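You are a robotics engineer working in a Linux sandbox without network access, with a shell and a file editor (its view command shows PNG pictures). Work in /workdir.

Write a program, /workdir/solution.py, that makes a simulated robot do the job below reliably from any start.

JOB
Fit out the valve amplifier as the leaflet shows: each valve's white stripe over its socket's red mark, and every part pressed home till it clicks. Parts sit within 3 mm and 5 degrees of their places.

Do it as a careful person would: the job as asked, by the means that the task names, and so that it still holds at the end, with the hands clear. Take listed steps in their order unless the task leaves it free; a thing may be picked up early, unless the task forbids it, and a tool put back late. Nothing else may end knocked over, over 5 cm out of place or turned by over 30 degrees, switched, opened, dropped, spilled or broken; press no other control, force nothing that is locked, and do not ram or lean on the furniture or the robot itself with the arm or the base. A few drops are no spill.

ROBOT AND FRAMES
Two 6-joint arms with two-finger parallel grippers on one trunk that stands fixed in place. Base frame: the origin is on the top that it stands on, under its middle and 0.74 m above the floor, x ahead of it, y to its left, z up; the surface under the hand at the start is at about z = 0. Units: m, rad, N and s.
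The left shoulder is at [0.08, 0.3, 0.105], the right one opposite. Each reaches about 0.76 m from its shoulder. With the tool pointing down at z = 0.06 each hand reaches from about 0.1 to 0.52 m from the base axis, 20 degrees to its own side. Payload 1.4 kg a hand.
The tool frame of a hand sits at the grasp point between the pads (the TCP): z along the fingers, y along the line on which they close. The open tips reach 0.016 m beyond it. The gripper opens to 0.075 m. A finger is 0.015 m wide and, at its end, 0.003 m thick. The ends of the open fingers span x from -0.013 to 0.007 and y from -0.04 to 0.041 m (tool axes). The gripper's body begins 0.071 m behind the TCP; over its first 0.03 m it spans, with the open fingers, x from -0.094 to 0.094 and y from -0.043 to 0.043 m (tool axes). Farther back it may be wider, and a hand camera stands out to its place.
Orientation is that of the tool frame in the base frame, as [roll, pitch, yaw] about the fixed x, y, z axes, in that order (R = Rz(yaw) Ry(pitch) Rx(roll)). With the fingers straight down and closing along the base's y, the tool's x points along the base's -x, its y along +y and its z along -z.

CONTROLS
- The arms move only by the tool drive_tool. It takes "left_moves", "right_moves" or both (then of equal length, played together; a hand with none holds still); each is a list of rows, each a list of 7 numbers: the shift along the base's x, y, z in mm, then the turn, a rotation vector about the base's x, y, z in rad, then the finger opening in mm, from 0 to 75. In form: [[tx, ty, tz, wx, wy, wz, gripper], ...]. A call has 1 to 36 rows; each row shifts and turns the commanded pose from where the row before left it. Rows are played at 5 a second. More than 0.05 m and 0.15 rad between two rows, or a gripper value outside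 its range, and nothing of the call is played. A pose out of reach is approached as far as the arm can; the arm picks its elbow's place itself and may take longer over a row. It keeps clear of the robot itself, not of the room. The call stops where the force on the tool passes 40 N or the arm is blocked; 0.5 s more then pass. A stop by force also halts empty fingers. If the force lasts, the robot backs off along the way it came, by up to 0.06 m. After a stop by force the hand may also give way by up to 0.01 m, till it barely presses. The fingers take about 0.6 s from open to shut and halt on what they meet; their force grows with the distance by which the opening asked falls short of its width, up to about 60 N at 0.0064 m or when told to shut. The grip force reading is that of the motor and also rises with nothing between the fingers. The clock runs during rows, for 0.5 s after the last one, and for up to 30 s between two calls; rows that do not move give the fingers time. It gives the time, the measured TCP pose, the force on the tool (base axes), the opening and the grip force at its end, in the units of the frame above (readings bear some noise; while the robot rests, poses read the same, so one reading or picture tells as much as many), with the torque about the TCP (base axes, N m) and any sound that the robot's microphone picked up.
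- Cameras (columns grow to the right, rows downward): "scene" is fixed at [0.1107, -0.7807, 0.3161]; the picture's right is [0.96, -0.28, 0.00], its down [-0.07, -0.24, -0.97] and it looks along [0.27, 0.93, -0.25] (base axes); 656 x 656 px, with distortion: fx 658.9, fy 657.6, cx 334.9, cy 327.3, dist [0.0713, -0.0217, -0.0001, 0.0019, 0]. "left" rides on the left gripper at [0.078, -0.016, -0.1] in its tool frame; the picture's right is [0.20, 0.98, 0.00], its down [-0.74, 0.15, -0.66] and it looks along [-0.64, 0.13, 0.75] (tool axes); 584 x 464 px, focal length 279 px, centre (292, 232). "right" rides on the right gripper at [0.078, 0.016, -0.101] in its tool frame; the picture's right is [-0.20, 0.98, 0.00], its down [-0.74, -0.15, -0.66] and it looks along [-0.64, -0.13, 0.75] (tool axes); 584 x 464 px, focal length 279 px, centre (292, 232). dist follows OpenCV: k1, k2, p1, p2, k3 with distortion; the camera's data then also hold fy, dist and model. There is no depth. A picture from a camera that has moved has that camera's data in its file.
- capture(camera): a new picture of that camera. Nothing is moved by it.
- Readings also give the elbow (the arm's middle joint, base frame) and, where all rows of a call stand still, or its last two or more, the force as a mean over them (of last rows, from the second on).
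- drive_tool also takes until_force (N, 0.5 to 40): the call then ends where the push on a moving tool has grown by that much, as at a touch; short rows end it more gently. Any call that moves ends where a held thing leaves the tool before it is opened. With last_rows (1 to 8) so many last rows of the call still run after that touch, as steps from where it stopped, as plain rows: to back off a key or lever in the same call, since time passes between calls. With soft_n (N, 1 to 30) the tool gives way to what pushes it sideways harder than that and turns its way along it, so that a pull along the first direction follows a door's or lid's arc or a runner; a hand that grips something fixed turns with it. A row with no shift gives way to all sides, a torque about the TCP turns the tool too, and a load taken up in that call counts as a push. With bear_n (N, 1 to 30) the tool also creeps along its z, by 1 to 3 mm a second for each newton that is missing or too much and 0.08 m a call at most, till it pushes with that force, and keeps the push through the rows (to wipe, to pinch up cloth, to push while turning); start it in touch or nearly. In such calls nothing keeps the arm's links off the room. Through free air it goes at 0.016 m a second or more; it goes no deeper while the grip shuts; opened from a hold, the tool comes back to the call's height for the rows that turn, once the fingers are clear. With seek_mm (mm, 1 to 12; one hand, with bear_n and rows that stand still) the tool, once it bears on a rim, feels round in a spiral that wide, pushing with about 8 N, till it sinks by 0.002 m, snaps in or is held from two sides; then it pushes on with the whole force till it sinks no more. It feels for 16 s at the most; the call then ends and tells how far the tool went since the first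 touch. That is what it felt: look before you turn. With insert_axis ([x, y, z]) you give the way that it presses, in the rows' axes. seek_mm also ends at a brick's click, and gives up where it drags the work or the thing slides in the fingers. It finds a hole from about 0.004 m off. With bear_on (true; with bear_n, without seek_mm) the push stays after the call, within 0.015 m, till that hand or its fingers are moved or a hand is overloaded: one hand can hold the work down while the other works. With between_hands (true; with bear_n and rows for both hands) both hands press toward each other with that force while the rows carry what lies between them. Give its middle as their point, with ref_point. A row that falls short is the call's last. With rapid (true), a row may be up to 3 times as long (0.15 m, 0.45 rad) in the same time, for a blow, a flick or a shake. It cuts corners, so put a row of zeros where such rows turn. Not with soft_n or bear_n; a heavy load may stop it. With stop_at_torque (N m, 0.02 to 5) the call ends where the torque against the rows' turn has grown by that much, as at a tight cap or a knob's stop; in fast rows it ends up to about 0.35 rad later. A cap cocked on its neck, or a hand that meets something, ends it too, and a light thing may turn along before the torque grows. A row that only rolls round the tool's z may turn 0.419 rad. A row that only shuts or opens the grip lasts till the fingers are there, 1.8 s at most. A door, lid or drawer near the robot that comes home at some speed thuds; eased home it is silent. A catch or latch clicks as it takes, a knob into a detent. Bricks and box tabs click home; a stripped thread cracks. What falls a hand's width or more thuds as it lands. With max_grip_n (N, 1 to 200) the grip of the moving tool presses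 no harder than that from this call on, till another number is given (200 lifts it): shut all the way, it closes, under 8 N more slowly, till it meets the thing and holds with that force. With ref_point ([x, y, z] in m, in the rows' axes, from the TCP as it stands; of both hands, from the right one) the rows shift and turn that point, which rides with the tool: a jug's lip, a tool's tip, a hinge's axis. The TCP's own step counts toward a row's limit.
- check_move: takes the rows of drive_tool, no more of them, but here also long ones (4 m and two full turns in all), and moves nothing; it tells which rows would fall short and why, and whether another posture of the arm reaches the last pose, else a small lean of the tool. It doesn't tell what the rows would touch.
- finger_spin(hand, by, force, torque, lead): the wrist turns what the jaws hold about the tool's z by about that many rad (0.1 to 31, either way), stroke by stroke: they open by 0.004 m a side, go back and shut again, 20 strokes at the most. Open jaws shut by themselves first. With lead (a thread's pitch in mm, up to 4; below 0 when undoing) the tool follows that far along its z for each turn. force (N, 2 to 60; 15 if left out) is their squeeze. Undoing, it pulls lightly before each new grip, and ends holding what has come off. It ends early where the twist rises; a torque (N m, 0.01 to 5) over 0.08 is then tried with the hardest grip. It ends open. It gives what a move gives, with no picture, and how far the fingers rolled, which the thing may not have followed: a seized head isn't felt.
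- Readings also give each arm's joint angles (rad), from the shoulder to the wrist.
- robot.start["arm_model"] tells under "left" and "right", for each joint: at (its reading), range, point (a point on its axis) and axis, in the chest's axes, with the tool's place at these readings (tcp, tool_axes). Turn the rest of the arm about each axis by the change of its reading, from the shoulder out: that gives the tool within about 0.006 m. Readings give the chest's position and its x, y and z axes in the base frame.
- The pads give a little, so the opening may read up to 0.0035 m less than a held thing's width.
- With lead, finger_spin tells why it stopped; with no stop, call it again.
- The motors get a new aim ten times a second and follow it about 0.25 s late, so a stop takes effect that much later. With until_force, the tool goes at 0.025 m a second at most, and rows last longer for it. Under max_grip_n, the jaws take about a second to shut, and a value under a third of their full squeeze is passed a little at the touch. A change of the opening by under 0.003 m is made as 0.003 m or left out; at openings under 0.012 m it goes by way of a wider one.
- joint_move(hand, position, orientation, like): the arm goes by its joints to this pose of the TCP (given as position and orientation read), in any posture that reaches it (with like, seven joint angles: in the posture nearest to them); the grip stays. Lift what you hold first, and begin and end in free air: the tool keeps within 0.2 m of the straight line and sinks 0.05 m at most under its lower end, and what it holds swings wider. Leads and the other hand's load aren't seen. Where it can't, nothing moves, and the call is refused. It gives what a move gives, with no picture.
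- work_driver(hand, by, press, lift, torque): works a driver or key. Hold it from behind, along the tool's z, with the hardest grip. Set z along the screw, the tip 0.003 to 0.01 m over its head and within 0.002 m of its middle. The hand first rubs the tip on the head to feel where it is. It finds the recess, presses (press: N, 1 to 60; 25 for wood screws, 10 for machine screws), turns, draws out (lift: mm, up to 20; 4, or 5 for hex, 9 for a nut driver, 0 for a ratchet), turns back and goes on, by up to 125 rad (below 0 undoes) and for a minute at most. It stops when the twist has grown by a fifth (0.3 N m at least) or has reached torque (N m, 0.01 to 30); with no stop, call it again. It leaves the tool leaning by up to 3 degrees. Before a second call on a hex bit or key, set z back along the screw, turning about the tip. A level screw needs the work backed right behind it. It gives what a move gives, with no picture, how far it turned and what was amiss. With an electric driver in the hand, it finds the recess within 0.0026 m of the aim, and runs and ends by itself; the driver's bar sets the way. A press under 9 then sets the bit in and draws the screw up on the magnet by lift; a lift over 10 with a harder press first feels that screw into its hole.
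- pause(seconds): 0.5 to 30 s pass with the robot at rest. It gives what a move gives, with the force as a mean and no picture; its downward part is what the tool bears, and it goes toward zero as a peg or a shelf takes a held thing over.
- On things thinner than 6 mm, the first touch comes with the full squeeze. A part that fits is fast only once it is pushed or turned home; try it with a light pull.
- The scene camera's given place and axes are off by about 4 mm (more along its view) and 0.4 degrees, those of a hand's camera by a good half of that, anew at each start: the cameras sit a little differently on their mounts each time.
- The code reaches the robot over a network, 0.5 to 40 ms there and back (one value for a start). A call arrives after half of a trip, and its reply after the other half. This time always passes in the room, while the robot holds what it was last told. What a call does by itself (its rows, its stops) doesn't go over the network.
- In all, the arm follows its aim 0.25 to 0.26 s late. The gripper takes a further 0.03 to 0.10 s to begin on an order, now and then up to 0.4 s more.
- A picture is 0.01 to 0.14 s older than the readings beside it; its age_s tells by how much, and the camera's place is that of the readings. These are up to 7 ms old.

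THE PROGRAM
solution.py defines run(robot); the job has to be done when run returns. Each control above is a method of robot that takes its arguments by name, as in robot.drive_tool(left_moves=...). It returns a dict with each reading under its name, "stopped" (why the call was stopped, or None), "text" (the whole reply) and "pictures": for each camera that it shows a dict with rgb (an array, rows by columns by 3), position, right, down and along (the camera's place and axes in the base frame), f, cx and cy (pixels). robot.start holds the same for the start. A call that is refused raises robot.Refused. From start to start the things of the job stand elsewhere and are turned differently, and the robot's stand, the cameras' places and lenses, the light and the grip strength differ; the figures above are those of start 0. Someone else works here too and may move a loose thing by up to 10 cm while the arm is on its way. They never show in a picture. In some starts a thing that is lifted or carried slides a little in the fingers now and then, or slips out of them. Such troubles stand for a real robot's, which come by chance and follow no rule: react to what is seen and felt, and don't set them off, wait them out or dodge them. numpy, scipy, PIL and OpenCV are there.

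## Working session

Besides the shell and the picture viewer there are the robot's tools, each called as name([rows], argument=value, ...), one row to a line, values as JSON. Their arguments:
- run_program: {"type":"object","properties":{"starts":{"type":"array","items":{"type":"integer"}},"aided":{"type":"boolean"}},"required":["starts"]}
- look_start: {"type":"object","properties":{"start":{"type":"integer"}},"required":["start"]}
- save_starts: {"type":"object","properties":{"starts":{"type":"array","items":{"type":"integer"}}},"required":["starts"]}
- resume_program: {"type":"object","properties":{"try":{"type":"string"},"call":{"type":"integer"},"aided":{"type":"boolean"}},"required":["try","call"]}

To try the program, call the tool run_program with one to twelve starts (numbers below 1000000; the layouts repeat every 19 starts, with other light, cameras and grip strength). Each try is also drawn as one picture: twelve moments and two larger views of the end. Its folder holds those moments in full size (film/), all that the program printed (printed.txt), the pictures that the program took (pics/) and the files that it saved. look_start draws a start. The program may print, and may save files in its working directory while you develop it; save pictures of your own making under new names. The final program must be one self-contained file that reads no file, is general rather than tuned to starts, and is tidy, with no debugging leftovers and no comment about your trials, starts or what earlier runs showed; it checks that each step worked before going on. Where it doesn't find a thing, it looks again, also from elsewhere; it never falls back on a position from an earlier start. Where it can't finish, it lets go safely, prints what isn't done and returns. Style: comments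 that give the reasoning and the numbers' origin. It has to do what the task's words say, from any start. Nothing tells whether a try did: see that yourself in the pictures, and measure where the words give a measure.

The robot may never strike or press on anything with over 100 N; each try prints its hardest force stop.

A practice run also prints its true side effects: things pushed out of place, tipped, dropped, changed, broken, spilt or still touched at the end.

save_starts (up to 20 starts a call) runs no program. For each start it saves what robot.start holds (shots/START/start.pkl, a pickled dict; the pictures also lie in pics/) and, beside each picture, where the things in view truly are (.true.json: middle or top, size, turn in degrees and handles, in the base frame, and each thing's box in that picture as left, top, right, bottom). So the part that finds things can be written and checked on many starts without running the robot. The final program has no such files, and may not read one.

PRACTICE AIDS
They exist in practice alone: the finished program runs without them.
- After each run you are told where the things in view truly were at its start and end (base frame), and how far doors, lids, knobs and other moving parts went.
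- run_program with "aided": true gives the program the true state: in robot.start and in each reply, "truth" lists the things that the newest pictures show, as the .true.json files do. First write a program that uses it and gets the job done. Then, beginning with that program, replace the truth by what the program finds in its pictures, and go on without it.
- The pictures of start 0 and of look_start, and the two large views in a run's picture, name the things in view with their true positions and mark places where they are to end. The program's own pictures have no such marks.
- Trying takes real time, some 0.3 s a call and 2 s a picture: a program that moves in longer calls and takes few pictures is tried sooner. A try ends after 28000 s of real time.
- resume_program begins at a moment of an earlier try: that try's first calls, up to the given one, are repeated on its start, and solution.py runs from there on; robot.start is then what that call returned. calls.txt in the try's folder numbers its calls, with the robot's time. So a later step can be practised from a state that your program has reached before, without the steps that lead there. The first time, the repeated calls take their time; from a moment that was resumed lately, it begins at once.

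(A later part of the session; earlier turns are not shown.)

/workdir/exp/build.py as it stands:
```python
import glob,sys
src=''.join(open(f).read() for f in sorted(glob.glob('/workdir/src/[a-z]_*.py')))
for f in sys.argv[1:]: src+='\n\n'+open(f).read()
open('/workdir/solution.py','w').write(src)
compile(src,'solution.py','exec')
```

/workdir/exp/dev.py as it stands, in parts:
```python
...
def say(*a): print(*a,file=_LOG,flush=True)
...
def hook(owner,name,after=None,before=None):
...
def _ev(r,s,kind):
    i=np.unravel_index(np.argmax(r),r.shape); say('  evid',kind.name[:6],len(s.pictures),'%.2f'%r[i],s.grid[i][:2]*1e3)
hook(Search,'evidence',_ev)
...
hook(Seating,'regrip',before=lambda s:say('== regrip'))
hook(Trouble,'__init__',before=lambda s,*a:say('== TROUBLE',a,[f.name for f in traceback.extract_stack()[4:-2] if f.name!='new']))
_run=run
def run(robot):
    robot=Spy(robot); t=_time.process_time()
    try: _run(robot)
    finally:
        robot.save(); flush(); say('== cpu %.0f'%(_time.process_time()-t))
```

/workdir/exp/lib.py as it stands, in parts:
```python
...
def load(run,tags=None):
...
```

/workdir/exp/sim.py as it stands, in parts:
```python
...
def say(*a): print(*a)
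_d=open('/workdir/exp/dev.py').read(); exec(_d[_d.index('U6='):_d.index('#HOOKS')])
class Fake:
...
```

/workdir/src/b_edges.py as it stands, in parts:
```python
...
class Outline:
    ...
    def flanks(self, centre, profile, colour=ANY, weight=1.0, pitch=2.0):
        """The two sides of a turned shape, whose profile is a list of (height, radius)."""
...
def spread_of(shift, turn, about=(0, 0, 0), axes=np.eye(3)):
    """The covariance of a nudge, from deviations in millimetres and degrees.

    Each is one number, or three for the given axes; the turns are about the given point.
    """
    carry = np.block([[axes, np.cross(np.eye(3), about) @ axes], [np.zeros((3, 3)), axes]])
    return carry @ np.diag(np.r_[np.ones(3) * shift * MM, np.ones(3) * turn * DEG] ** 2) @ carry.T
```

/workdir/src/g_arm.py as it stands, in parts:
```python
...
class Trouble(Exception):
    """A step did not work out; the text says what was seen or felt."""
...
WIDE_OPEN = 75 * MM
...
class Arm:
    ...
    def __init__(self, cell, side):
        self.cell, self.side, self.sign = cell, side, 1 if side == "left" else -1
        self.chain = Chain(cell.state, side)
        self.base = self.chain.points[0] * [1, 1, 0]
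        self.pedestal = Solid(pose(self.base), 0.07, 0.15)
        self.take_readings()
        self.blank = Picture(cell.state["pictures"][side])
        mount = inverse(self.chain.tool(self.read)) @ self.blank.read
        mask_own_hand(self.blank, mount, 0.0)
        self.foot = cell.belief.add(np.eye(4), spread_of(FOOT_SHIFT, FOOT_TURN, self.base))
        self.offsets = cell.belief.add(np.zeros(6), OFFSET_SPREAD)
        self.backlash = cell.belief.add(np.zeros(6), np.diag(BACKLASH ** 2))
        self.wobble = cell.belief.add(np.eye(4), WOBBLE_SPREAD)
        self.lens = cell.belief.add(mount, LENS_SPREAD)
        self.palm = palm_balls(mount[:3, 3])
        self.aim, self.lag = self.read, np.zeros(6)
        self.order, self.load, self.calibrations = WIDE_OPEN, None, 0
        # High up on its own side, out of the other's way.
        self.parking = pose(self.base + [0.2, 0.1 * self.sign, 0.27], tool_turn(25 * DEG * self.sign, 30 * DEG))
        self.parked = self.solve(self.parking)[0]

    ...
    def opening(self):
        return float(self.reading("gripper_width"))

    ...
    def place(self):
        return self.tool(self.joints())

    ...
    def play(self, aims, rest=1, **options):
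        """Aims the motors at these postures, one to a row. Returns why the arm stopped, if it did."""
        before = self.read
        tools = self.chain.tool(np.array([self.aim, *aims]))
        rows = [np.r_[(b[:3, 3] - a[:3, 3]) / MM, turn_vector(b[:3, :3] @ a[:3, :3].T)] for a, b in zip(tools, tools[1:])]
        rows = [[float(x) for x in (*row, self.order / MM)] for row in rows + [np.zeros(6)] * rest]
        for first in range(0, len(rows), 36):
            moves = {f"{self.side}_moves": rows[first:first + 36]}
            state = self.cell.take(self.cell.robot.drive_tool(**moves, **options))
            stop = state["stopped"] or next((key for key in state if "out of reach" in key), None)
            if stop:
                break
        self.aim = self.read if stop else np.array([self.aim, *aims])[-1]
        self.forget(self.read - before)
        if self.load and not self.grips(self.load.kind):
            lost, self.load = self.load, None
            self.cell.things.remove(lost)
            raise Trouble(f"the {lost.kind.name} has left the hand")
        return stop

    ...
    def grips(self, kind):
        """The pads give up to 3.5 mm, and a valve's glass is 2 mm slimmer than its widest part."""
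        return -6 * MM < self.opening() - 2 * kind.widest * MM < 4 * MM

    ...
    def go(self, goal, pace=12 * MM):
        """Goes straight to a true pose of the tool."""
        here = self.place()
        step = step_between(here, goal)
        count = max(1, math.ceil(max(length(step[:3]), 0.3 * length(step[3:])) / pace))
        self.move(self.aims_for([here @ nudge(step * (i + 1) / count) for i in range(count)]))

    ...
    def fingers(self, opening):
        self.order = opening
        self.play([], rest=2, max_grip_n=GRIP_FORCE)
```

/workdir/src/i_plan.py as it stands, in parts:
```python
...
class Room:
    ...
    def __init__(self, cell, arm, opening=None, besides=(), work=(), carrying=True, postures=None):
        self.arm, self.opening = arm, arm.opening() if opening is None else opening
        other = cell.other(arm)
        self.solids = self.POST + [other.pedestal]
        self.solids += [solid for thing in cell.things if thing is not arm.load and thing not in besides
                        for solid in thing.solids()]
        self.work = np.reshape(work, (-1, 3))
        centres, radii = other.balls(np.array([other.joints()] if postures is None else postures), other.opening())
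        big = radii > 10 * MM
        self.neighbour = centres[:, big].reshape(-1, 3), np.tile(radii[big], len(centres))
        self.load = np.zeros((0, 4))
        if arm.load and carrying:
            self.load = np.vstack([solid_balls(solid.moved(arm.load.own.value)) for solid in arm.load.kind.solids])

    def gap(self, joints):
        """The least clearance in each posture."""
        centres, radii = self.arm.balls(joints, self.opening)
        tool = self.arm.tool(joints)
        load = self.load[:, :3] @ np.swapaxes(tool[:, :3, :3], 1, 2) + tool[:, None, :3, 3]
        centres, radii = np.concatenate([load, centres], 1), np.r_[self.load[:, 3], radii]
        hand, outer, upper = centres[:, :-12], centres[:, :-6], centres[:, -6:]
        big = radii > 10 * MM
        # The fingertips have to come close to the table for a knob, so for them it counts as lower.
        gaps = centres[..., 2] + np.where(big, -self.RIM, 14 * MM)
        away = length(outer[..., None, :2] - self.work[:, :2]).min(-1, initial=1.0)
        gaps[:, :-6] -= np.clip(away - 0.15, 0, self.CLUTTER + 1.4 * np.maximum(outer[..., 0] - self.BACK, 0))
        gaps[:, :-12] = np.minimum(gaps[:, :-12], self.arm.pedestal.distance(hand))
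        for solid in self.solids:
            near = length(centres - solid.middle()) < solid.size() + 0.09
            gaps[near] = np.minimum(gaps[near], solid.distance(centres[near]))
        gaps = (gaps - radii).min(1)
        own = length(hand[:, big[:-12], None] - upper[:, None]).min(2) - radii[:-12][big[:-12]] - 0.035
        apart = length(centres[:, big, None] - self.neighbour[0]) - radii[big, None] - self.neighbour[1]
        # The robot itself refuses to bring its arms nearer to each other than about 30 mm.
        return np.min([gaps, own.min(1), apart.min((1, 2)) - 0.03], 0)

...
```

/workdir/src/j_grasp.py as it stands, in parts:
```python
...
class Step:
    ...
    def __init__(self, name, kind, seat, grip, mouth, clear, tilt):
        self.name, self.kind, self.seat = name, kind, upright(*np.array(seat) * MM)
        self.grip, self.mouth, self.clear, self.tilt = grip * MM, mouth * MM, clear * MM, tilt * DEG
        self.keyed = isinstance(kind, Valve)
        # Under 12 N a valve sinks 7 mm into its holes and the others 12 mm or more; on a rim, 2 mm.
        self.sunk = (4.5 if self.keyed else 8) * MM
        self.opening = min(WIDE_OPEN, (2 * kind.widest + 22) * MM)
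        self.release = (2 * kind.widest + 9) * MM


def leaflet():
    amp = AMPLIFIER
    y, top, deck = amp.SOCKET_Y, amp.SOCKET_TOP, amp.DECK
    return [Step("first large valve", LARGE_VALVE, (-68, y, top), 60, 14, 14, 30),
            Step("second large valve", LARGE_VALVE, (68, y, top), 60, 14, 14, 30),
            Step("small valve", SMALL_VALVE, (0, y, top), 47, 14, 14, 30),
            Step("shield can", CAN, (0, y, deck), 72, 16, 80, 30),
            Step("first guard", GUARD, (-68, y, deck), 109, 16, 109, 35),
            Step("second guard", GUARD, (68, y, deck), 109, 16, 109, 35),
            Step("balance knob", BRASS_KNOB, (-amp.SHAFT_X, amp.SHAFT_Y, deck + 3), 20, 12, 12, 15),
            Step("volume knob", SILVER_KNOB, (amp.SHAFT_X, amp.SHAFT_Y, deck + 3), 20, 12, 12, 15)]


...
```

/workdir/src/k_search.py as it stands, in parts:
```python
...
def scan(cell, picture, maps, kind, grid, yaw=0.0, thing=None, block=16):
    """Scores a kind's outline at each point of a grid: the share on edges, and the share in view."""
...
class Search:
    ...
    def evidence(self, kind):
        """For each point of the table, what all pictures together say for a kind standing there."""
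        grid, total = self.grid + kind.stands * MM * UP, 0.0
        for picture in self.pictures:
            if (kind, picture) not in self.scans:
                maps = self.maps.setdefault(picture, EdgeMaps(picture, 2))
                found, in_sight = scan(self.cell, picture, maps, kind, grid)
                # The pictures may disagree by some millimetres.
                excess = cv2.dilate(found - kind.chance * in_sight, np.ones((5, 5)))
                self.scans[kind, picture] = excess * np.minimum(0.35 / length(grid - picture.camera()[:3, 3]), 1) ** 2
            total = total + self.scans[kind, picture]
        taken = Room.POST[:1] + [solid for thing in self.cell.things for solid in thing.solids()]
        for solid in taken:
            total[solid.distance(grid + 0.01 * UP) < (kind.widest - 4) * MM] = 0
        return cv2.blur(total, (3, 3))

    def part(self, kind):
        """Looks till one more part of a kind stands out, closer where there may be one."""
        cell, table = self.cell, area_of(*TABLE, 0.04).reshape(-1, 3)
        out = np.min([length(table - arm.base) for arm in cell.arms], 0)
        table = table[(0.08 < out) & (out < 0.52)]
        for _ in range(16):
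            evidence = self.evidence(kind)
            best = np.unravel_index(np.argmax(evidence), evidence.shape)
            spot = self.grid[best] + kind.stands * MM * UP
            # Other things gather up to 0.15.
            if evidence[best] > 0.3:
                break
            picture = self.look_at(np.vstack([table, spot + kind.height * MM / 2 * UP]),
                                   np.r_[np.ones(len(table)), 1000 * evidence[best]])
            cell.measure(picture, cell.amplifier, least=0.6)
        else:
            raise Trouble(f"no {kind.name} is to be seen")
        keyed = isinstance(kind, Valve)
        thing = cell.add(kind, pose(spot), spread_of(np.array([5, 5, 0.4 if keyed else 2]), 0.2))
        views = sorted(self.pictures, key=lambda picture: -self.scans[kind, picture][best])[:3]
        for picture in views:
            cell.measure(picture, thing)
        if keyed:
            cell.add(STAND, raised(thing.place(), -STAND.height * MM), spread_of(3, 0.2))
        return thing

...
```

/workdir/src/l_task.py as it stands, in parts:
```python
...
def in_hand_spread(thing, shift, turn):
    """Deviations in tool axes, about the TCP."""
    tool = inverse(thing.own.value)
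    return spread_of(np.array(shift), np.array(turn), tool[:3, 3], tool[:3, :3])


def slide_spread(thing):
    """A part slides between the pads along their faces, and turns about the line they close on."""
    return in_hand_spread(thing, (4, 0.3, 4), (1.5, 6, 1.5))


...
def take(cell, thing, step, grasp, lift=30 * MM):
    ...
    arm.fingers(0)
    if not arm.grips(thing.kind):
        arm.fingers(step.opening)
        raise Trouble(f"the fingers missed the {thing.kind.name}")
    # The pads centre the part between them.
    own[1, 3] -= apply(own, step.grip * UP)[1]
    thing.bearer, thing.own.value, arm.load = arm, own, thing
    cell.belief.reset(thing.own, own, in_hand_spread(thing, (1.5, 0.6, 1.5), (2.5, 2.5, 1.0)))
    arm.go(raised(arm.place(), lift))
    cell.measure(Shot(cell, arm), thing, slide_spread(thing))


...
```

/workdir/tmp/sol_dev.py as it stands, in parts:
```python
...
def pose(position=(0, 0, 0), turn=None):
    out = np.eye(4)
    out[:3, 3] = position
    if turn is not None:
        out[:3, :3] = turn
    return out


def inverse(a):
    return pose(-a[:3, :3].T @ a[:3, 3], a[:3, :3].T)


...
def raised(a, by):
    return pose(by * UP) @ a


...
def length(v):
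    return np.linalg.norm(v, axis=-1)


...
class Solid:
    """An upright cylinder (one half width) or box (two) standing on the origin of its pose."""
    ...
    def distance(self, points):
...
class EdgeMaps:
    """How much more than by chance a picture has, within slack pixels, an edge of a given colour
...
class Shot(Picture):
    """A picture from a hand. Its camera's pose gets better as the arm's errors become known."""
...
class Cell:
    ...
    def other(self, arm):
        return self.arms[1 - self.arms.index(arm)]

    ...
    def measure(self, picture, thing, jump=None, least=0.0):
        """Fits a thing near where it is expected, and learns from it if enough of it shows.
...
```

```bash
cd /workdir && python3 - <<'E'
import re
def sub(f,a,b):
    s=open(f).read(); assert s.count(a)==1,(f,a,s.count(a)); open(f,'w').write(s.replace(a,b))
sub('src/g_arm.py',"self.pedestal = Solid(pose(self.base), 0.07, 0.15)","self.pedestal = [Solid(pose(self.base), 0.05, 0.06), Solid(pose(self.base + 0.06 * UP), 0.068, 0.09)]")
sub('src/i_plan.py',"self.solids = self.POST + [other.pedestal]","self.solids = self.POST + other.pedestal")
sub('src/i_plan.py',"        gaps[:, :-12] = np.minimum(gaps[:, :-12], self.arm.pedestal.distance(hand))\n","        for solid in self.arm.pedestal:\n            gaps[:, :-12] = np.minimum(gaps[:, :-12], solid.distance(hand))\n")
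sub('src/g_arm.py','''        if self.load and not self.grips(self.load.kind):
            lost, self.load = self.load, None
            self.cell.things.remove(lost)
''','''        if self.load and ("left the tool" in str(stop) or self.opening() < 8 * MM):
            lost, self.load = self.load, None
            self.cell.things.remove(lost)
            self.fingers(min(WIDE_OPEN, (2 * lost.kind.widest + 12) * MM))
''')
s=open('src/j_grasp.py').read()
s=s.replace("top), 60, 14","top), 55, 14").replace("deck), 109, 16","deck), 99, 16").replace("deck), 72, 16","deck), 70, 16")
open('src/j_grasp.py','w').write(s)
sub('src/l_task.py','''    """A part slides between the pads along their faces, and turns about the line they close on."""
    return in_hand_spread(thing, (4, 0.3, 4), (1.5, 6, 1.5))
''','''    """A part slides between the pads, mostly downward, and turns about the line they close on."""
    return in_hand_spread(thing, (2.5, 0.3, 2.5), (1.5, 6, 1.5)) + spread_of(8, 0, axes=np.diag([0, 0, 1]))


def check_hold(cell, arm, step, picture):
    """Measures the part in the hand, which may have slid, and sees that it is still held well."""
    thing = arm.load
    if not cell.measure(picture, thing, slide_spread(thing)).good:
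        raise Trouble(f"the {step.name} does not show where the hand had it")
    tcp = inverse(thing.own.value)[:3, 3]
    if tcp[2] - step.grip > step.leeway:
        raise Trouble(f"the {step.name} has slid in the fingers")
''')
sub('src/l_task.py','''    arm.go(raised(arm.place(), lift))
    cell.measure(Shot(cell, arm), thing, slide_spread(thing))
''','''    arm.go(raised(arm.place(), lift))
    check_hold(cell, arm, step, Shot(cell, arm))
''')
sub('src/j_grasp.py','''        self.opening = min''','''        # How far it may slide down in the fingers and still be held by its straight flanks.
        self.leeway = min(12.0, kind.height / 5) * MM
        self.opening = min''')
sub('src/k_search.py','''        for _ in range(16):
            evidence = self.evidence(kind)''','''        for looks in range(14):
            evidence = self.evidence(kind)''')
sub('src/k_search.py','''            # Other things gather up to 0.15.
            if evidence[best] > 0.3:
''','''            rival = evidence[length(self.grid - self.grid[best]) > 0.04].max()
            # Other things gather up to 0.15, a grey part on a grey table sometimes no more. After
            # some further looks it is enough that nothing else comes near.
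            if evidence[best] > 0.3 or looks >= 4 and evidence[best] > max(0.1, 2.5 * rival):
''')
sub('src/k_search.py','''            if (kind, picture) not in self.scans:
                maps = self.maps.setdefault(picture, EdgeMaps(picture, 2))
                found, in_sight = scan(self.cell, picture, maps, kind, grid)
''','''            if picture not in self.maps:
                self.maps[picture] = EdgeMaps(picture, 2)
            if (kind, picture) not in self.scans:
                found, in_sight = scan(self.cell, picture, self.maps[picture], kind, grid)
''')
sub('exp/dev.py',"""[f.name for f in traceback.extract_stack()[4:-2] if f.name!='new']))""","""[f.name for f in traceback.extract_stack()[4:-2] if f.name!='new']))
def _quit(r,s,*a):
    DEV['troubles']=DEV.get('troubles',0)+1
    if 'to be seen' in a[0] or DEV['troubles']>3: raise KeyError(a[0])
hook(Trouble,'__init__',_quit)""")
sub('exp/dev.py',"""    try: _run(robot)
""","""    try: _run(robot)
    except KeyError as e: print('QUIT',e)
""")
sub('exp/dev.py',"""say('  evid',kind.name[:6],len(s.pictures),'%.2f'%r[i],s.grid[i][:2]*1e3)""","""say('  evid',kind.name[:6],len(s.pictures),'%.2f'%r[i],s.grid[i][:2]*1e3,'rival %.2f'%r[length(s.grid-s.grid[i])>0.04].max())""")
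E
grep -n "def spread_of" -A8 src/b_edges.py; cd exp && (python3 sim.py 0 > ../tmp/s0.txt & python3 sim.py 1 > ../tmp/s1.txt; wait); sort -n ../tmp/s0.txt ../tmp/s1.txt
```

```text
244:def spread_of(shift, turn, about=(0, 0, 0), axes=np.eye(3)):
245-    """The covariance of a nudge, from deviations in millimetres and degrees.
246-
247-    Each is one number, or three for the given axes; the turns are about the given point.
248-    """
249-    carry = np.block([[axes, np.cross(np.eye(3), about) @ axes], [np.zeros((3, 3)), axes]])
250-    return carry @ np.diag(np.r_[np.ones(3) * shift * MM, np.ones(3) * turn * DEG] ** 2) @ carry.T
0 l0.1 t35 g24|l0.0 t30 g20|l0.9 t25 g13|r0.8 t40 g8|r0.5 t40 g10|r0.5 t40 g10|l1.1 t0 g7|relay(0.0 1.1)|l1.1 t0 g7 15s
1 l0.0 t30 g29|l0.0 t30 g22|l1.2 t60 g10|l0.8 t40 g8|l0.5 t40 g10|r0.5 t40 g10|l1.5 t-10 g6|r1.5 t-10 g6 14s
2 tw70|l0.3 t35 g20|l1.4 t25 g15|l0.9 t25 g13|r0.8 t40 g8|r0.5 t40 g10|r0.5 t40 g10|l2.0 t5 g3|r1.2 t0 g7 16s
3 l1.6 t50 g20|tw-110|l0.3 t30 g23|l0.7 t25 g18|l0.8 t40 g8|l0.5 t40 g10|l0.6 t50 g10|l2.1 t5 g3|relay(0.0 1.2)|l1.2 t5 g7 15s
4 l0.0 t30 g30|l0.0 t30 g26|l0.4 t55 g14|r0.8 t40 g8|r0.5 t45 g10|r0.5 t40 g10|l1.2 t0 g7|relay(0.0 1.5)|l1.5 t-10 g6 16s
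5 l0.0 t30 g33|l0.0 t30 g26|l0.4 t55 g14|r0.8 t40 g8|r0.5 t45 g10|r0.5 t40 g10|l1.2 t0 g7|relay(1.5 1.4)|l1.4 t0 g7 15s
6 l0.0 t30 g26|l0.0 t30 g22|l0.4 t55 g14|l0.8 t40 g8|l0.5 t40 g10|r0.5 t40 g10|l2.5 t45 g7|r1.7 t-15 g6 13s
7 l0.0 t30 g26|l0.0 t30 g22|l0.4 t55 g14|l0.8 t40 g8|l0.5 t40 g10|r0.5 t40 g10|l1.6 t-15 g6|r1.7 t-15 g6 14s
8 l0.0 t30 g26|l0.0 t30 g22|l0.4 t55 g14|r0.8 t40 g8|r0.5 t40 g10|r0.5 t40 g10|l1.6 t-10 g6|r2.3 t5 g2 15s
9 tw60|l0.3 t35 g19|l0.8 t50 g19|l1.2 t25 g13|r0.8 t40 g8|r0.5 t40 g10|r0.5 t45 g10|l2.2 t10 g2|r1.5 t-5 g6 16s
10 l0.0 t35 g24|l0.0 t30 g20|l1.1 t25 g13|r0.8 t40 g8|l0.5 t40 g10|r0.5 t40 g10|l1.1 t0 g7|l1.4 t0 g7 15s
11 l0.0 t30 g26|l0.0 t30 g20|l0.4 t50 g13|r0.8 t35 g8|r0.5 t40 g10|r0.5 t40 g10|l1.7 t-15 g6|r1.2 t0 g7 15s
12 l0.0 t30 g26|l0.0 t30 g19|l0.4 t25 g18|r0.9 t45 g8|l0.6 t50 g10|r0.6 t50 g10|l1.1 t0 g7|l1.2 t0 g7 12s
13 l0.0 t30 g26|l0.0 t30 g20|l0.4 t55 g14|r0.8 t35 g8|r0.5 t40 g10|r0.5 t40 g10|l2.4 t-20 g6|r1.2 t0 g7 15s
14 l1.2 t55 g19|l1.4 t35 g19|l0.7 t25 g13|r0.8 t35 g8|r0.5 t40 g10|r0.5 t40 g10|relay(0.0 1.1)|r1.2 t0 g7|r1.7 t-15 g6 15s
15 l0.0 t35 g24|l0.0 t30 g20|l0.3 t25 g18|r0.8 t40 g8|r0.5 t45 g10|r0.5 t45 g10|l1.1 t0 g7|l1.6 t-10 g6 13s
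16 l0.1 t35 g24|l0.0 t30 g20|l0.6 t25 g13|r0.8 t40 g8|r0.5 t40 g10|r0.5 t40 g10|l1.1 t0 g7|r2.6 t40 g2 13s
17 l1.1 t55 g19|l0.4 t45 g19|l0.6 t25 g13|r0.8 t40 g8|r0.5 t40 g10|r0.5 t40 g10|l2.2 t10 g2|r1.5 t-10 g6 14s
18 l0.0 t30 g26|l0.0 t30 g20|l0.4 t55 g14|r0.8 t35 g8|r0.6 t50 g10|r0.5 t40 g10|l2.1 t-15 g6|r1.4 t-5 g6 13s
```

```bash
cd /workdir && python3 exp/build.py exp/dev.py && cat > exp/sum.py <<'E'
import sys,glob,re
for d in sorted(glob.glob(f'/workdir/runs/{sys.argv[1]}*')):
    L=open(d+'/log.txt').read().split('\n'); out=[]; rims=0; n=0
    for l in L:
        if l.startswith('====='):
            out.append('|'+l.split()[1][:3]+'@'+str(n))
        elif l.startswith('== take'): out.append(l.split()[2][0]+'t'+l.split()[6])
        elif l.startswith('   rim'): rims+=1
        elif l.startswith('   in'): out.append('r%d'%rims); rims=0
        elif l.startswith('== amp'): out.append('A' if 'None' not in l else 'a?')
        elif l.startswith('=='): out.append('<'+l[3:110 if 'TROUBLE' in l else 14]+'>')
        m=re.match(r'  #(\d+)',l)
        if m:
            n=int(m.group(1))
            if 'snap' in l: out.append('*')
            elif '{' in l: out.append('#%d'%n+l[l.index('{'):][:70])
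    print(d.split('/')[-1],'L%d'%(int(d.split('start')[1])%19),' '.join(out)); print()
E
```

```text
(no output)
```

run_program(starts=[100,97,98,101], aided=true)

```text
start 100: the program ran to its end; ended at 704 s after 306 calls; force stops 0; side effects: none; picture: runs/025_start100/film.png
truly, at the start (base frame, m): valve amplifier middle [0.328, 0.073, 0.048], turned -179.0 degrees; large valve middle [0.463, 0.275, 0.059], turned -84.0 degrees; large valve middle [0.393, 0.268, 0.059], turned -84.0 degrees; small valve middle [0.324, 0.26, 0.044], turned -84.0 degrees; shield can middle [0.329, -0.287, 0.047], turned -90.0 degrees; valve guard middle [0.484, -0.287, 0.062], turned -90.0 degrees; valve guard middle [0.404, -0.287, 0.062], turned -90.0 degrees; volume knob middle [0.161, -0.301, 0.01], turned 9.0 degrees; balance knob middle [0.249, 0.252, 0.014], turned -84.0 degrees; valve tray middle [0.358, 0.264, 0.01], turned -84.0 degrees; guard tray middle [0.374, -0.287, 0.007], turned -90.0 degrees; teal t-shirt middle [0.369, -0.532, 0.05], its own corners (two of the hem, then the upper outer ends) [[0.326, -0.63, 0.006], [0.345, -0.598, 0.005], [0.409, -0.628, 0.035], [0.394, -0.628, 0.008]], the middle of its top edge [0.391, -0.473, 0.083], 12% lying open; washing basket middle [0.375, -0.528, 0.035], turned 180.0 degrees; amplifier leaflet middle [0.631, 0.014, 0.133], turned -90.0 degrees
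truly, at the end (base frame, m): valve amplifier middle [0.328, 0.073, 0.048], turned -179.0 degrees; large valve middle [0.26, 0.075, 0.102], turned -179.0 degrees; large valve middle [0.396, 0.078, 0.102], turned -179.0 degrees; shield can middle [0.328, 0.077, 0.089], turned -79.0 degrees; valve guard middle [0.484, -0.287, 0.062], turned -90.0 degrees; valve guard middle [0.402, -0.286, 0.062], turned -90.0 degrees; volume knob middle [0.161, -0.301, 0.01], turned 9.0 degrees; balance knob middle [0.249, 0.252, 0.014], turned -84.0 degrees; valve tray middle [0.358, 0.264, 0.01], turned -84.0 degrees
At the first guard: the right arm does not reach.
At the first guard: the right arm does not reach.
QUIT 'no silver knob is to be seen'

start 97: the program ran to its end; ended at 572 s after 253 calls; force stops 0; side effects: none; picture: runs/025_start97/film.png
truly, at the start (base frame, m): valve amplifier middle [0.286, -0.014, 0.048], turned 10.0 degrees; large valve middle [0.448, 0.306, 0.059], turned -86.0 degrees; large valve middle [0.378, 0.302, 0.059], turned -86.0 degrees; small valve middle [0.308, 0.297, 0.044], turned -86.0 degrees; shield can middle [0.316, -0.236, 0.047], turned -87.0 degrees; valve guard middle [0.471, -0.227, 0.062], turned -87.0 degrees; valve guard middle [0.391, -0.231, 0.062], turned -87.0 degrees; volume knob middle [0.268, -0.369, 0.01], turned -55.0 degrees; balance knob middle [0.233, 0.292, 0.014], turned -86.0 degrees; valve tray middle [0.343, 0.299, 0.01], turned -86.0 degrees; guard tray middle [0.361, -0.233, 0.007], turned -87.0 degrees; teal t-shirt middle [0.369, -0.532, 0.05], its own corners (two of the hem, then the upper outer ends) [[0.326, -0.63, 0.006], [0.345, -0.598, 0.005], [0.409, -0.628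, 0.035], [0.394, -0.628, 0.008]], the middle of its top edge [0.391, -0.473, 0.083], 12% lying open; washing basket middle [0.375, -0.528, 0.035], turned 180.0 degrees; amplifier leaflet middle [0.625, 0.03, 0.133], turned -90.0 degrees
truly, at the end (base frame, m): valve amplifier middle [0.286, -0.014, 0.048], turned 10.0 degrees; large valve middle [0.353, -0.005, 0.102], turned 10.0 degrees; large valve middle [0.22, -0.03, 0.102], turned 10.0 degrees; small valve middle [0.308, 0.297, 0.044], turned -86.0 degrees; shield can middle [0.316, -0.236, 0.047], turned -87.0 degrees; valve guard middle [0.471, -0.227, 0.062], turned -87.0 degrees; valve guard middle [0.391, -0.231, 0.062], turned -87.0 degrees; volume knob middle [0.268, -0.369, 0.01], turned -55.0 degrees; balance knob middle [0.233, 0.292, 0.014], turned -86.0 degrees; valve tray middle [0.343, 0.299, 0.01], turned -86.0 degrees; guard tray middle [0.361, -0.233, 0.007], turned -87.0 degrees
At the first large valve: the right hand's camera does not make out the amplifier.
At the second large valve: the left arm does not reach.
QUIT 'no large valve is to be seen'

start 98: the program ran to its end; ended at 816 s after 409 calls; force stops 0; side effects: none; picture: runs/025_start98/film.png
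truly, at the start (base frame, m): valve amplifier middle [0.391, 0.152, 0.048], turned 80.0 degrees; large valve middle [0.454, 0.404, 0.059], turned -89.0 degrees; large valve middle [0.384, 0.403, 0.059], turned -89.0 degrees; small valve middle [0.314, 0.401, 0.044], turned -89.0 degrees; shield can middle [0.308, -0.174, 0.047], turned -92.0 degrees; valve guard middle [0.463, -0.179, 0.062], turned -92.0 degrees; valve guard middle [0.383, -0.176, 0.062], turned -92.0 degrees; volume knob middle [0.237, -0.204, 0.014], turned -82.0 degrees; balance knob middle [0.239, 0.399, 0.014], turned -89.0 degrees; teal t-shirt middle [0.369, -0.432, 0.05], its own corners (two of the hem, then the upper outer ends) [[0.326, -0.53, 0.006], [0.345, -0.498, 0.005], [0.409, -0.528, 0.035], [0.394, -0.528, 0.008]], the middle of its top edge [0.391, -0.373, 0.083], 12% lying open; washing basket middle [0.375, -0.428, 0.035], turned 180.0 degrees; guard tray middle [0.353, -0.175, 0.007], turned -92.0 degrees; valve tray middle [0.349, 0.402, 0.01], turned -89.0 degrees
truly, at the end (base frame, m): valve amplifier middle [0.391, 0.152, 0.048], turned 80.0 degrees; large valve middle [0.407, 0.218, 0.102], turned 80.0 degrees; large valve middle [0.384, 0.085, 0.102], turned 80.0 degrees; small valve middle [0.395, 0.151, 0.087], turned 80.0 degrees; shield can middle [0.395, 0.152, 0.089], turned -61.0 degrees; valve guard middle [0.407, 0.219, 0.104], turned 18.0 degrees; valve guard middle [0.384, 0.085, 0.104], turned -111.0 degrees; volume knob middle [0.453, 0.178, 0.059], turned -173.0 degrees; balance knob middle [0.44, 0.107, 0.059], turned -108.0 degrees; teal t-shirt middle [0.369, -0.432, 0.05], its own corners (two of the hem, then the upper outer ends) [[0.326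, -0.53, 0.006], [0.345, -0.498, 0.005], [0.409, -0.528, 0.035], [0.394, -0.528, 0.008]], the middle of its top edge [0.391, -0.373, 0.083], 12% lying open; washing basket middle [0.375, -0.428, 0.035], turned 180.0 degrees; valve tray middle [0.349, 0.402, 0.01], turned -89.0 degrees; guard tray middle [0.353, -0.175, 0.007], turned -92.0 degrees
All parts have clicked home.

start 101: the program crashed; ended at 1052 s after 551 calls; force stops 0; side effects: none; picture: runs/025_start101/film.png
truly, at the start (base frame, m): valve amplifier middle [0.375, 0.122, 0.048], turned -119.0 degrees; large valve middle [0.459, 0.371, 0.059], turned -93.0 degrees; large valve middle [0.389, 0.375, 0.059], turned -93.0 degrees; small valve middle [0.319, 0.379, 0.044], turned -93.0 degrees; shield can middle [0.325, -0.145, 0.047], turned -90.0 degrees; valve guard middle [0.48, -0.145, 0.062], turned -90.0 degrees; valve guard middle [0.4, -0.145, 0.062], turned -90.0 degrees; volume knob middle [0.116, -0.16, 0.01], turned -113.0 degrees; balance knob middle [0.244, 0.383, 0.014], turned -93.0 degrees; valve tray middle [0.354, 0.377, 0.01], turned -93.0 degrees; teal t-shirt middle [0.369, -0.432, 0.05], its own corners (two of the hem, then the upper outer ends) [[0.326, -0.53, 0.006], [0.345, -0.498, 0.005], [0.409, -0.528, 0.035], [0.394, -0.528, 0.008]], the middle of its top edge [0.391, -0.373, 0.083], 12% lying open; washing basket middle [0.375, -0.428, 0.035], turned 180.0 degrees; guard tray middle [0.37, -0.145, 0.007], turned -90.0 degrees; amplifier leaflet middle [0.622, 0.159, 0.133], turned -90.0 degrees
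truly, at the end (base frame, m): valve amplifier middle [0.375, 0.122, 0.048], turned -119.0 degrees; large valve middle [0.339, 0.064, 0.102], turned -119.0 degrees; large valve middle [0.405, 0.183, 0.102], turned -119.0 degrees; small valve middle [0.372, 0.124, 0.088], turned -119.0 degrees; shield can middle [0.372, 0.124, 0.089], turned -92.0 degrees; valve guard middle [0.339, 0.064, 0.104], turned -59.0 degrees; valve guard middle [0.405, 0.183, 0.104], turned -108.0 degrees; volume knob middle [0.309, 0.117, 0.059], turned 49.0 degrees; balance knob middle [0.344, 0.18, 0.059], turned -75.0 degrees; valve tray middle [0.354, 0.377, 0.01], turned -93.0 degrees; guard tray middle [0.37, -0.145, 0.007], turned -90.0 degrees; amplifier leaflet middle [0.622, 0.159, 0.133], turned -90.0 degrees
At the balance knob: the balance knob does not find its way in.
At the volume knob: the volume knob has slid in the fingers.
Traceback (most recent call last):
  File "solution.py", line 2117, in run
    try: _run(robot)
         ~~~~^^^^^^^
  File "solution.py", line 2016, in run
    park(cell, arm)
    ~~~~^^^^^^^^^^^
  File "solution.py", line 1290, in park
    travel(cell, arm, arm.parking)
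    ~~~~~~^^^^^^^^^^^^^^^^^^^^^^^^
  File "solution.py", line 1285, in travel
    raise Trouble(f"the {arm.side} arm has no free way")
<run_path>.Trouble: the right arm has no free way
```

```bash
cd /workdir && python3 exp/sum.py 025
```

```text
025_start100 L5 A |fir@39 lt30 r1 * |sec@74 lt30 r1 * |sma@111 lt55 r0 * |shi@141 rt35 r0 * |fir@178 rt45 <TROUBLE ('the right arm does not reach',) ['run', 'fit_part', 'run', 'travel']> |fir@234 rt45 <TROUBLE ('the right arm does not reach',) ['run', 'fit_part', 'run', 'travel']> <TROUBLE ('no silver knob is to be seen',) ['run', 'survey', 'part']> <cpu 189>

025_start101 L6 A |fir@43 lt30 r0 * |sec@71 lt30 r0 * |sma@100 lt55 r2 * |shi@135 lt40 r5 * |fir@186 lt40 r2 * |sec@224 rt40 r0 * |bal@258 lt40 <TROUBLE ('the balance knob does not find its way in',) ['run', 'fit_part', 'run', 'enter']> |bal@397 lt40 r33 * |vol@463 rt-15 <TROUBLE ('the volume knob has slid in the fingers',) ['run', 'fit_part', 'take', 'check_hold']> |vol@498 rt-15 r1 <regrip> * <TROUBLE ('the right arm has no free way',) ['run', 'park', 'travel']> <cpu 214>

025_start97 L2 A <TROUBLE ("the right hand's camera does not make out the amplifier",) ['run', 'survey', 'amplifier']> |fir@50 <twist 70.0> lt40 lt35 r11 * |sec@138 lt25 r9 * <TROUBLE ('the left arm does not reach',) ['run', 'fit_part', 'run', 'withdraw', 'go', 'aims_for']> <TROUBLE ('no large valve is to be seen',) ['run', 'survey', 'part']> <cpu 145>

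025_start98 L3 A |fir@50 lt50 r0 * |sec@83 <twist -110.> lt30 lt30 r0 * |sma@143 lt25 r7 * |shi@200 lt45 r0 * |fir@234 lt40 r0 * |sec@271 lt50 r1 * |bal@311 lt5 r0 * |vol@343 <relay spots> lt35 lt5 r0 * <cpu 177>
```

```bash
cd /workdir && grep -n "TROUBLE" runs/025_start100/log.txt | cut -c1-80; awk '/===== first guard/{c++} c==1' runs/025_start100/log.txt | head -22 | cut -c1-190; grep "evid silver" runs/025_start100/log.txt | cut -c14-60 | tr '\n' ';'; echo; head -60 runs/025_start97/log.txt | grep -v "^  #" | cut -c1-170
```

```text
308:== TROUBLE ('the right arm does not reach',) ['run', 'fit_part', 'run', 'tra
391:== TROUBLE ('the right arm does not reach',) ['run', 'fit_part', 'run', 'tra
475:== TROUBLE ('no silver knob is to be seen',) ['run', 'survey', 'part']
===== first guard t=383
== take right cost 0.5 tilt 45 heading 0 put 220
  #179 l 19 [271.8 412.8 277.4] F [-0.2  0.   1. ] w0.0 
  #180 r 16 [ 404.9 -288.6  174.9] F [0.2 0.2 0.8] w71.0 
  #181 r 3 [ 405.  -288.4  153.7] F [1.  0.2 0.6] w71.0 
  see #182 r guard 0.55 139  sur [ 0.9  0.6  0.9  0.  -0.3  0. ] [ 398.7 -290.9    3.1] y0.0 l0.3 | T [ 404. -287.    4.] -90.0 0
  see #182 r guard 0.55 78  sur [ 2.1 -0.3 -0.6  0.1 -0.2 -0. ] [ 479.3 -291.     2.6] y0.0 l0.2 | T [ 484. -287.    4.] -90.0 0
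  #183 r 3 [ 405.6 -288.8  144.2] F [2.1 0.9 1.5] w71.0 
  #184 r 4 [ 406.  -287.7  113.7] F [ 0.8 -0.4  0.6] w71.0 
  see #185 r guard 0.44 148  sur [ 0.7 -0.2  0.  -0.1  0.1 -0. ] [ 398.8 -291.     2.9] y-0.0 l0.2 | T [ 404. -287.    4.] -90.0 0
  #186 r 2 [ 407.1 -287.5  104.7] F [-0.6 -0.2  1. ] w71.0 
  #187 r 2 [ 406.4 -287.1  103.6] F [0.2 1.3 0.2] w71.0 
  #188 r 2 [ 406.1 -287.3  103.3] F [ 0.7 -0.1  0.7] w48.6 
  #189 r 4 [ 404.4 -287.2  128.2] F [-0.2 -0.1 -3.6] w48.6 
  see #190 r guard 0.51 131  sur [ 0.5  0.   0.8  0.1 -0.1  0.1] rel [  3.3 365.1 -18.7] y178.4 l0.7 T [  1.3 365.2 -18. ] y89 l1
== TROUBLE ('the right arm does not reach',) ['run', 'fit_part', 'run', 'travel']
  #191 r 3 [ 402.6 -288.8  144.5] F [-4.6  0.1 -3.3] w48.6 
  #192 r 5 [ 404.3 -288.1  150.3] F [-0.7  0.1 -1.4] w48.6 
  #193 r 3 [ 404.7 -288.7  135. ] F [ 0.1  0.4 -0.4] w48.6 
  see #194 r guard 0.55 140  sur [-0.  -0.   0.1  0.   0.1  0. ] rel [  1.6 364.4 -11.2] y178.6 l0.1 T [  0.3 365.2 -10. ] y89 l0
  #195 r 4 [ 406.  -287.8  108.8] F [ 0.9 -0.7  0.1] w48.6 
  #196 r 2 [ 405.5 -287.7  107.7] F [-0.6 -0.6 -0.1] w48.6 
 11 0.03 [ 160. -302.] rival 0.01; 12 0.11 [ 160. -305.] rival 0.01; 13 0.17 [ 154. -305.] rival 0.01; 14 0.17 [ 154. -305.] rival 0.01; 15 0.19 [ 154. -305.] rival 0.01; 6 0.07 [445. 277.] rival 0.05; 7 0.10 [445. 277.] rival 0.04; 8 0.10 [445. 277.] rival 0.09; 9 0.09 [ 160. -302.] rival 0.08; 10 0.14 [ 157. -302.] rival 0.08; 11 0.15 [ 157. -302.] rival 0.08; 12 0.19 [ 157. -302.] rival 0.08; 13 0.21 [ 157. -302.] rival 0.08; 5 0.06 [376. 262.] rival 0.05; 6 0.08 [448. 271.] rival 0.03; 7 0.08 [448. 271.] rival 0.08; 8 0.12 [451. 271.] rival 0.08; 9 0.11 [451. 271.] rival 0.08; 10 0.11 [451. 271.] rival 0.08; 11 0.11 [451. 271.] rival 0.08; 12 0.14 [451. 271.] rival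 0.08; 13 0.14 [451. 271.] rival 0.08; 14 0.14 [451. 271.] rival 0.09; 15 0.25 [451. 268.] rival 0.11; 16 0.25 [451. 268.] rival 0.11; 17 0.29 [451. 271.] rival 0.14; 18 0.29 [451. 271.] rival 0.14;
fingers left True
fingers right True
== amp [292. -36.   0.] y6.0 l0.0
  see #8 l amplifier 0.85 457  sur [-2.6  7.8 11.5 -1.4 -1.7  2.8] [280.1 -24.1   0. ] y8.5 l0.0 | T [286. -14.   0.] 10.0 0
  see #10 l amplifier 0.85 584  sur [ 3.2 -2.1  0.2 -0.7 -0.4 -0. ] [281.1 -20.7   0. ] y9.5 l0.0 | T [286. -14.   0.] 10.0 0
  see #12 l amplifier 0.88 489  sur [ 2.5  1.7 -0.2  0.1 -0.2  0.2] [282.5 -20.    0. ] y10.0 l0.0 | T [286. -14.   0.] 10.0 0
  see #15 r amplifier 0.17 107 BAD sur [14.  -3.9 11.9  4.1 -1.1  2.1] [282.5 -20.    0. ] y10.0 l0.0 | T [286. -14.   0.] 10.0 0
  see #17 r amplifier 0.20 117 BAD sur [ 13.6 -24.5   3.3  -5.7  -4.1  -4.6] [282.5 -20.    0. ] y10.0 l0.0 | T [286. -14.   0.] 10.0 0
  see #19 r amplifier 0.17 92 BAD sur [  4.5 -19.8  14.6  -3.   -0.4  -5.7] [282.5 -20.    0. ] y10.0 l0.0 | T [286. -14.   0.] 10.0 0
  see #21 r amplifier 0.19 117 BAD sur [14.8 14.8 15.5 -0.1 -4.4  0.6] [282.5 -20.    0. ] y10.0 l0.0 | T [286. -14.   0.] 10.0 0
  see #23 r amplifier 0.19 109 BAD sur [ 6.3 18.2 20.4  4.2 -1.4  3. ] [282.5 -20.    0. ] y10.0 l0.0 | T [286. -14.   0.] 10.0 0
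  see #25 r amplifier 0.86 551  sur [18.9 17.6  4.8  1.3 -4.9  2.4] [278.7 -17.   -0. ] y10.0 l0.0 | T [286. -14.   0.] 10.0 0
== TROUBLE ("the right hand's camera does not make out the amplifier",) ['run', 'survey', 'amplifier']
  see #28 r amplifier 0.89 578  sur [ 0.9  5.   2.5  0.4 -0.1 -0.1] [275.5 -16.7   0. ] y9.6 l0.0 | T [286. -14.   0.] 10.0 0
  see #30 r amplifier 0.89 611  sur [-1.  -0.5 -0.5 -0.   0.1 -0. ] [275.4 -16.6   0. ] y9.7 l0.0 | T [286. -14.   0.] 10.0 0
  evid guard 2 0.02 [235. 298.] rival 0.01
  see #33 l amplifier 0.76 324  sur [-1.6  3.6 -4.8  0.7  0.1 -0.2] [273.3 -17.1   0. ] y9.8 l0.0 | T [286. -14.   0.] 10.0 0
  evid guard 3 0.01 [595. -50.] rival 0.00
  see #36 r amplifier 0.83 431  sur [ 1.2 -1.9 -0.5 -0.1  0.   0.1] [273.2 -17.3   0. ] y10.0 l0.0 | T [286. -14.   0.] 10.0 0
  evid guard 4 0.11 [ 376. -236.] rival 0.03
  see #38 r amplifier 0.81 136  sur [-1.9 -0.8  0.2  0.1  0.   0.4] [273.  -17.5   0. ] y9.9 l0.0 | T [286. -14.   0.] 10.0 0
  evid guard 5 0.38 [ 376. -236.] rival 0.27
  see #38 r guard 0.64 289  sur [-0.2  0.2  2.4  0.2 -0.5  0. ] [ 375.9 -235.7    4.2] y-0.0 l0.2 | T [ 391. -231.    4.] -87.0 0
  see #36 r guard 0.46 142  sur [ 0.5 -0.7  0.4  0.1 -0.4 -0.1] [ 376.  -235.7    4.1] y-0.0 l0.2 | T [ 391. -231.    4.] -87.0 0
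  evid guard 5 0.27 [ 454. -236.] rival 0.00
  see #40 r amplifier 0.86 616  sur [-0.   1.5  0.8  0.1 -0.  -0.1] [272.9 -17.9  -0. ] y9.9 l0.1 | T [286. -14.   0.] 10.0 0
  evid guard 6 0.59 [ 454. -233.] rival 0.00
  see #40 r guard 0.67 310  sur [ 1.1  0.4  2.7  0.3 -0.4  0.1] [ 454.8 -232.6    4.3] y-0.0 l0.2 | T [ 471. -227.    4.] -87.0 0
  see #38 r guard 0.81 303  sur [-0.2 -0.1  0.2 -0.1 -0.2  0. ] [ 454.8 -232.6    4.2] y-0.0 l0.2 | T [ 471. -227.    4.] -87.0 0
  evid large  6 0.17 [436. 295.] rival 0.15
  evid large  7 0.36 [436. 295.] rival 0.36
  see #43 l large val 0.67 98  sur [ 3.8  5.9 -1.2  0.2  0.   0.2] [438.1 298.3  19. ] y0.0 l0.0 | T [448. 306.   5.] -86.0 0
  see #33 l large val 0.60 89  sur [ 1.8 -0.2 -2.2 -0.1  0.  -0. ] [438.4 298.5  18.9] y0.0 l0.0 | T [448. 306.   5.] -86.0 0
  see #30 r large val 0.68 106  sur [ 0.6  4.4 -3.7  0.1 -0.   0.2] [438.8 298.9  18.9] y0.0 l0.1 | T [448. 306.   5.] -86.0 0
  evid large  7 0.36 [367. 295.] rival 0.06
```

```bash
cd /workdir && awk '/== twist/{c=1} /===== second/{c=0} c' runs/025_start97/log.txt | grep -v "^  #\|amplifier" | sed 's/sur \[[^]]*\]//' | cut -c1-150;  awk '/===== second/{c=1} /TROUBLE/{c=0} c' runs/025_start97/log.txt | grep "rel\|rim\|   in" | sed 's/sur \[[^]]*\]//' | cut -c1-150
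```

```text
== twist 70.0
== take left cost 0.2 tilt 40 heading 60 put 60
  see #53 l large val 0.68 61   [367.9 294.1  19. ] y-87.6 l0.1 | T [378. 302.   5.] -86.0 0
  see #53 l guard 0.72 6 BAD  [ 452.2 -234.8    3.9] y-0.0 l0.2 | T [ 471. -227.    4.] -87.0 0
  see #53 l large val 0.71 115   [438.  297.6  18.9] y-86.8 l0.0 | T [448. 306.   5.] -86.0 0
  see #56 l large val 0.79 137   [367.5 294.2  19. ] y-87.4 l0.1 | T [378. 302.   5.] -86.0 0
  see #60 l large val 0.77 115   rel [215.4 297.6 -42.4] y-97.2 l0.2 T [212.5 299.4 -43. ] y-96 l0
  see #72 l large val 0.72 75   [366.8 294.5  19.4] y-17.3 l0.1 | T [377. 300.   5.] -17.0 0
== take left cost 0.3 tilt 35 heading 350 put 350
  see #75 l large val 0.65 71   [366.8 293.9  19.7] y-17.3 l0.1 | T [377. 300.   5.] -17.0 0
  see #75 l large val 0.78 120   [438.1 298.4  18.8] y-87.2 l0.0 | T [447. 306.   5.] -86.0 0
  see #78 l large val 0.74 111   [366.8 293.3  19.7] y-16.9 l0.1 | T [377. 300.   5.] -17.0 0
  see #82 l large val 0.78 97   rel [214.5 297.1 -16.2] y-26.9 l0.8 T [211.3 298.6 -18. ] y-26 l1
  see #86 l large val 0.69 87   rel [-1.6  1.9 38.6] y-0.2 l1.3 T [-0.6  0.9 38. ] y0 l1
  see #87 r large val 0.65 86   rel [-1.7  2.1 38.4] y0.6 l1.5 T [-0.6  0.9 38. ] y0 l1
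  see #90 l large val 0.76 96   rel [ 0.2  0.5 17. ] y0.3 l0.6 T [ 0.2 -0.3 16. ] y0 l0
  see #91 r large val 0.67 87   rel [-0.4  0.6 17.2] y1.5 l1.1 T [ 0.2 -0.3 16. ] y0 l0
   rim [-0.2 -0.7 14.3] y-0.0 l0.3 depth -0.3
   rim [-2.1  0.5 10.9] y0.0 l0.4 depth 3.1
   rim [-0.7 -0.5 14.9] y-0.1 l0.3 depth -0.9
  see #101 l large val 0.74 93   rel [ 0.2 -0.5 16.2] y-0.1 l0.6 T [ 0.2 -0.3 15. ] y-1 l1
  see #102 r large val 0.66 86   rel [-0.4 -0.4 16.5] y0.4 l0.4 T [ 0.2 -0.3 15. ] y-1 l1
   rim [-1.6  0.9 11.6] y0.3 l0.1 depth 2.4
   rim [-2.1  0.3 12.8] y0.1 l0.3 depth 1.2
   rim [-1.1 -0.  15.5] y-0.2 l0.2 depth -1.5
  see #114 l large val 0.72 90   rel [ 0.5  0.9 20.7] y-0.1 l0.1 T [ 0.4  0.7 19. ] y-2 l1
  see #115 r large val 0.66 86   rel [-0.   0.9 20.6] y1.1 l0.6 T [ 0.4  0.7 19. ] y-2 l1
   rim [ 0.9  1.9 14.2] y-1.3 l0.3 depth -0.2
   rim [-0.7  1.  14.2] y0.7 l0.3 depth -0.2
   rim [-0.8  1.1 13.5] y0.8 l0.2 depth 0.5
  see #123 l large val 0.73 90   rel [ 1.7  1.4 15.9] y0.0 l0.8 T [ 1.4  0.5 15. ] y-3 l1
  see #124 r large val 0.64 84   rel [ 1.5  1.7 16.2] y-1.7 l1.1 T [ 1.4  0.5 15. ] y-3 l1
   rim [-2.7  0.2 14.2] y-2.4 l0.2 depth -0.2
   rim [-1.5 -0.9 13.9] y-0.3 l0.5 depth 0.1
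   in [-2.5  0.6  9.2] y2.0 l1.1 depth 4.8
  see #149 l large val 0.79 93   rel [148.9 289.7 -16.9] y-96.9 l0.3 T [146.1 291.2 -18. ] y-96 l0
  see #153 l large val 0.81 96   rel [-0.2  0.2 40.4] y-0.2 l0.5 T [ 0.5  1.1 39. ] y0 l1
  see #154 r large val 0.72 92   rel [-0.   0.3 40. ] y-0.9 l0.9 T [ 0.5  1.1 39. ] y0 l1
  see #158 l large val 0.86 101   rel [ 0.2  1.7 16.8] y0.0 l0.3 T [ 0.7  2.  16. ] y1 l0
  see #159 r large val 0.59 75   rel [ 1.   1.8 16.4] y-1.5 l0.4 T [ 0.7  2.  16. ] y1 l0
   rim [ 0.2  1.  10.6] y-0.4 l0.2 depth 3.4
   rim [ 0.3  0.6 11.6] y-0.6 l0.3 depth 2.4
   rim [-0.6  0.3 12. ] y-0.6 l0.3 depth 2.0
  see #173 l large val 0.85 101   rel [-0.5 -0.1 19.9] y-0.3 l0.7 T [-0.5  1.2 18. ] y2 l0
  see #174 r large val 0.65 80   rel [ 0.8  0.1 18.7] y-1.4 l1.0 T [-0.5  1.2 18. ] y2 l0
   rim [-1.9 -0.8 13.9] y-0.5 l0.1 depth 0.1
   rim [-2.4 -1.  13.6] y-0.3 l0.0 depth 0.4
   rim [-1.7 -1.  13.4] y-0.2 l0.4 depth 0.6
  see #182 l large val 0.86 100   rel [-1.4 -1.  17.8] y-0.2 l0.5 T [-0.8 -0.7 17. ] y3 l1
  see #183 r large val 0.56 71   rel [-1.2 -0.9 17.8] y1.0 l0.5 T [-0.8 -0.7 17. ] y3 l1
   rim [-1.3  0.7 13.8] y-1.0 l0.3 depth 0.2
   rim [-0.6 -0.4 13.6] y0.9 l0.3 depth 0.4
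   rim [-0.8  0.  10.8] y0.2 l0.4 depth 3.2
  see #193 l large val 0.86 102   rel [-0.1  0.6 17. ] y-0.2 l0.1 T [ 0.5  1.1 16. ] y2 l1
  see #194 r large val 0.58 72   rel [ 1.1  0.9 16.2] y-1.3 l0.2 T [ 0.5  1.1 16. ] y2 l1
   in [-0.4  0.9  5.6] y-2.3 l0.4 depth 8.4
```

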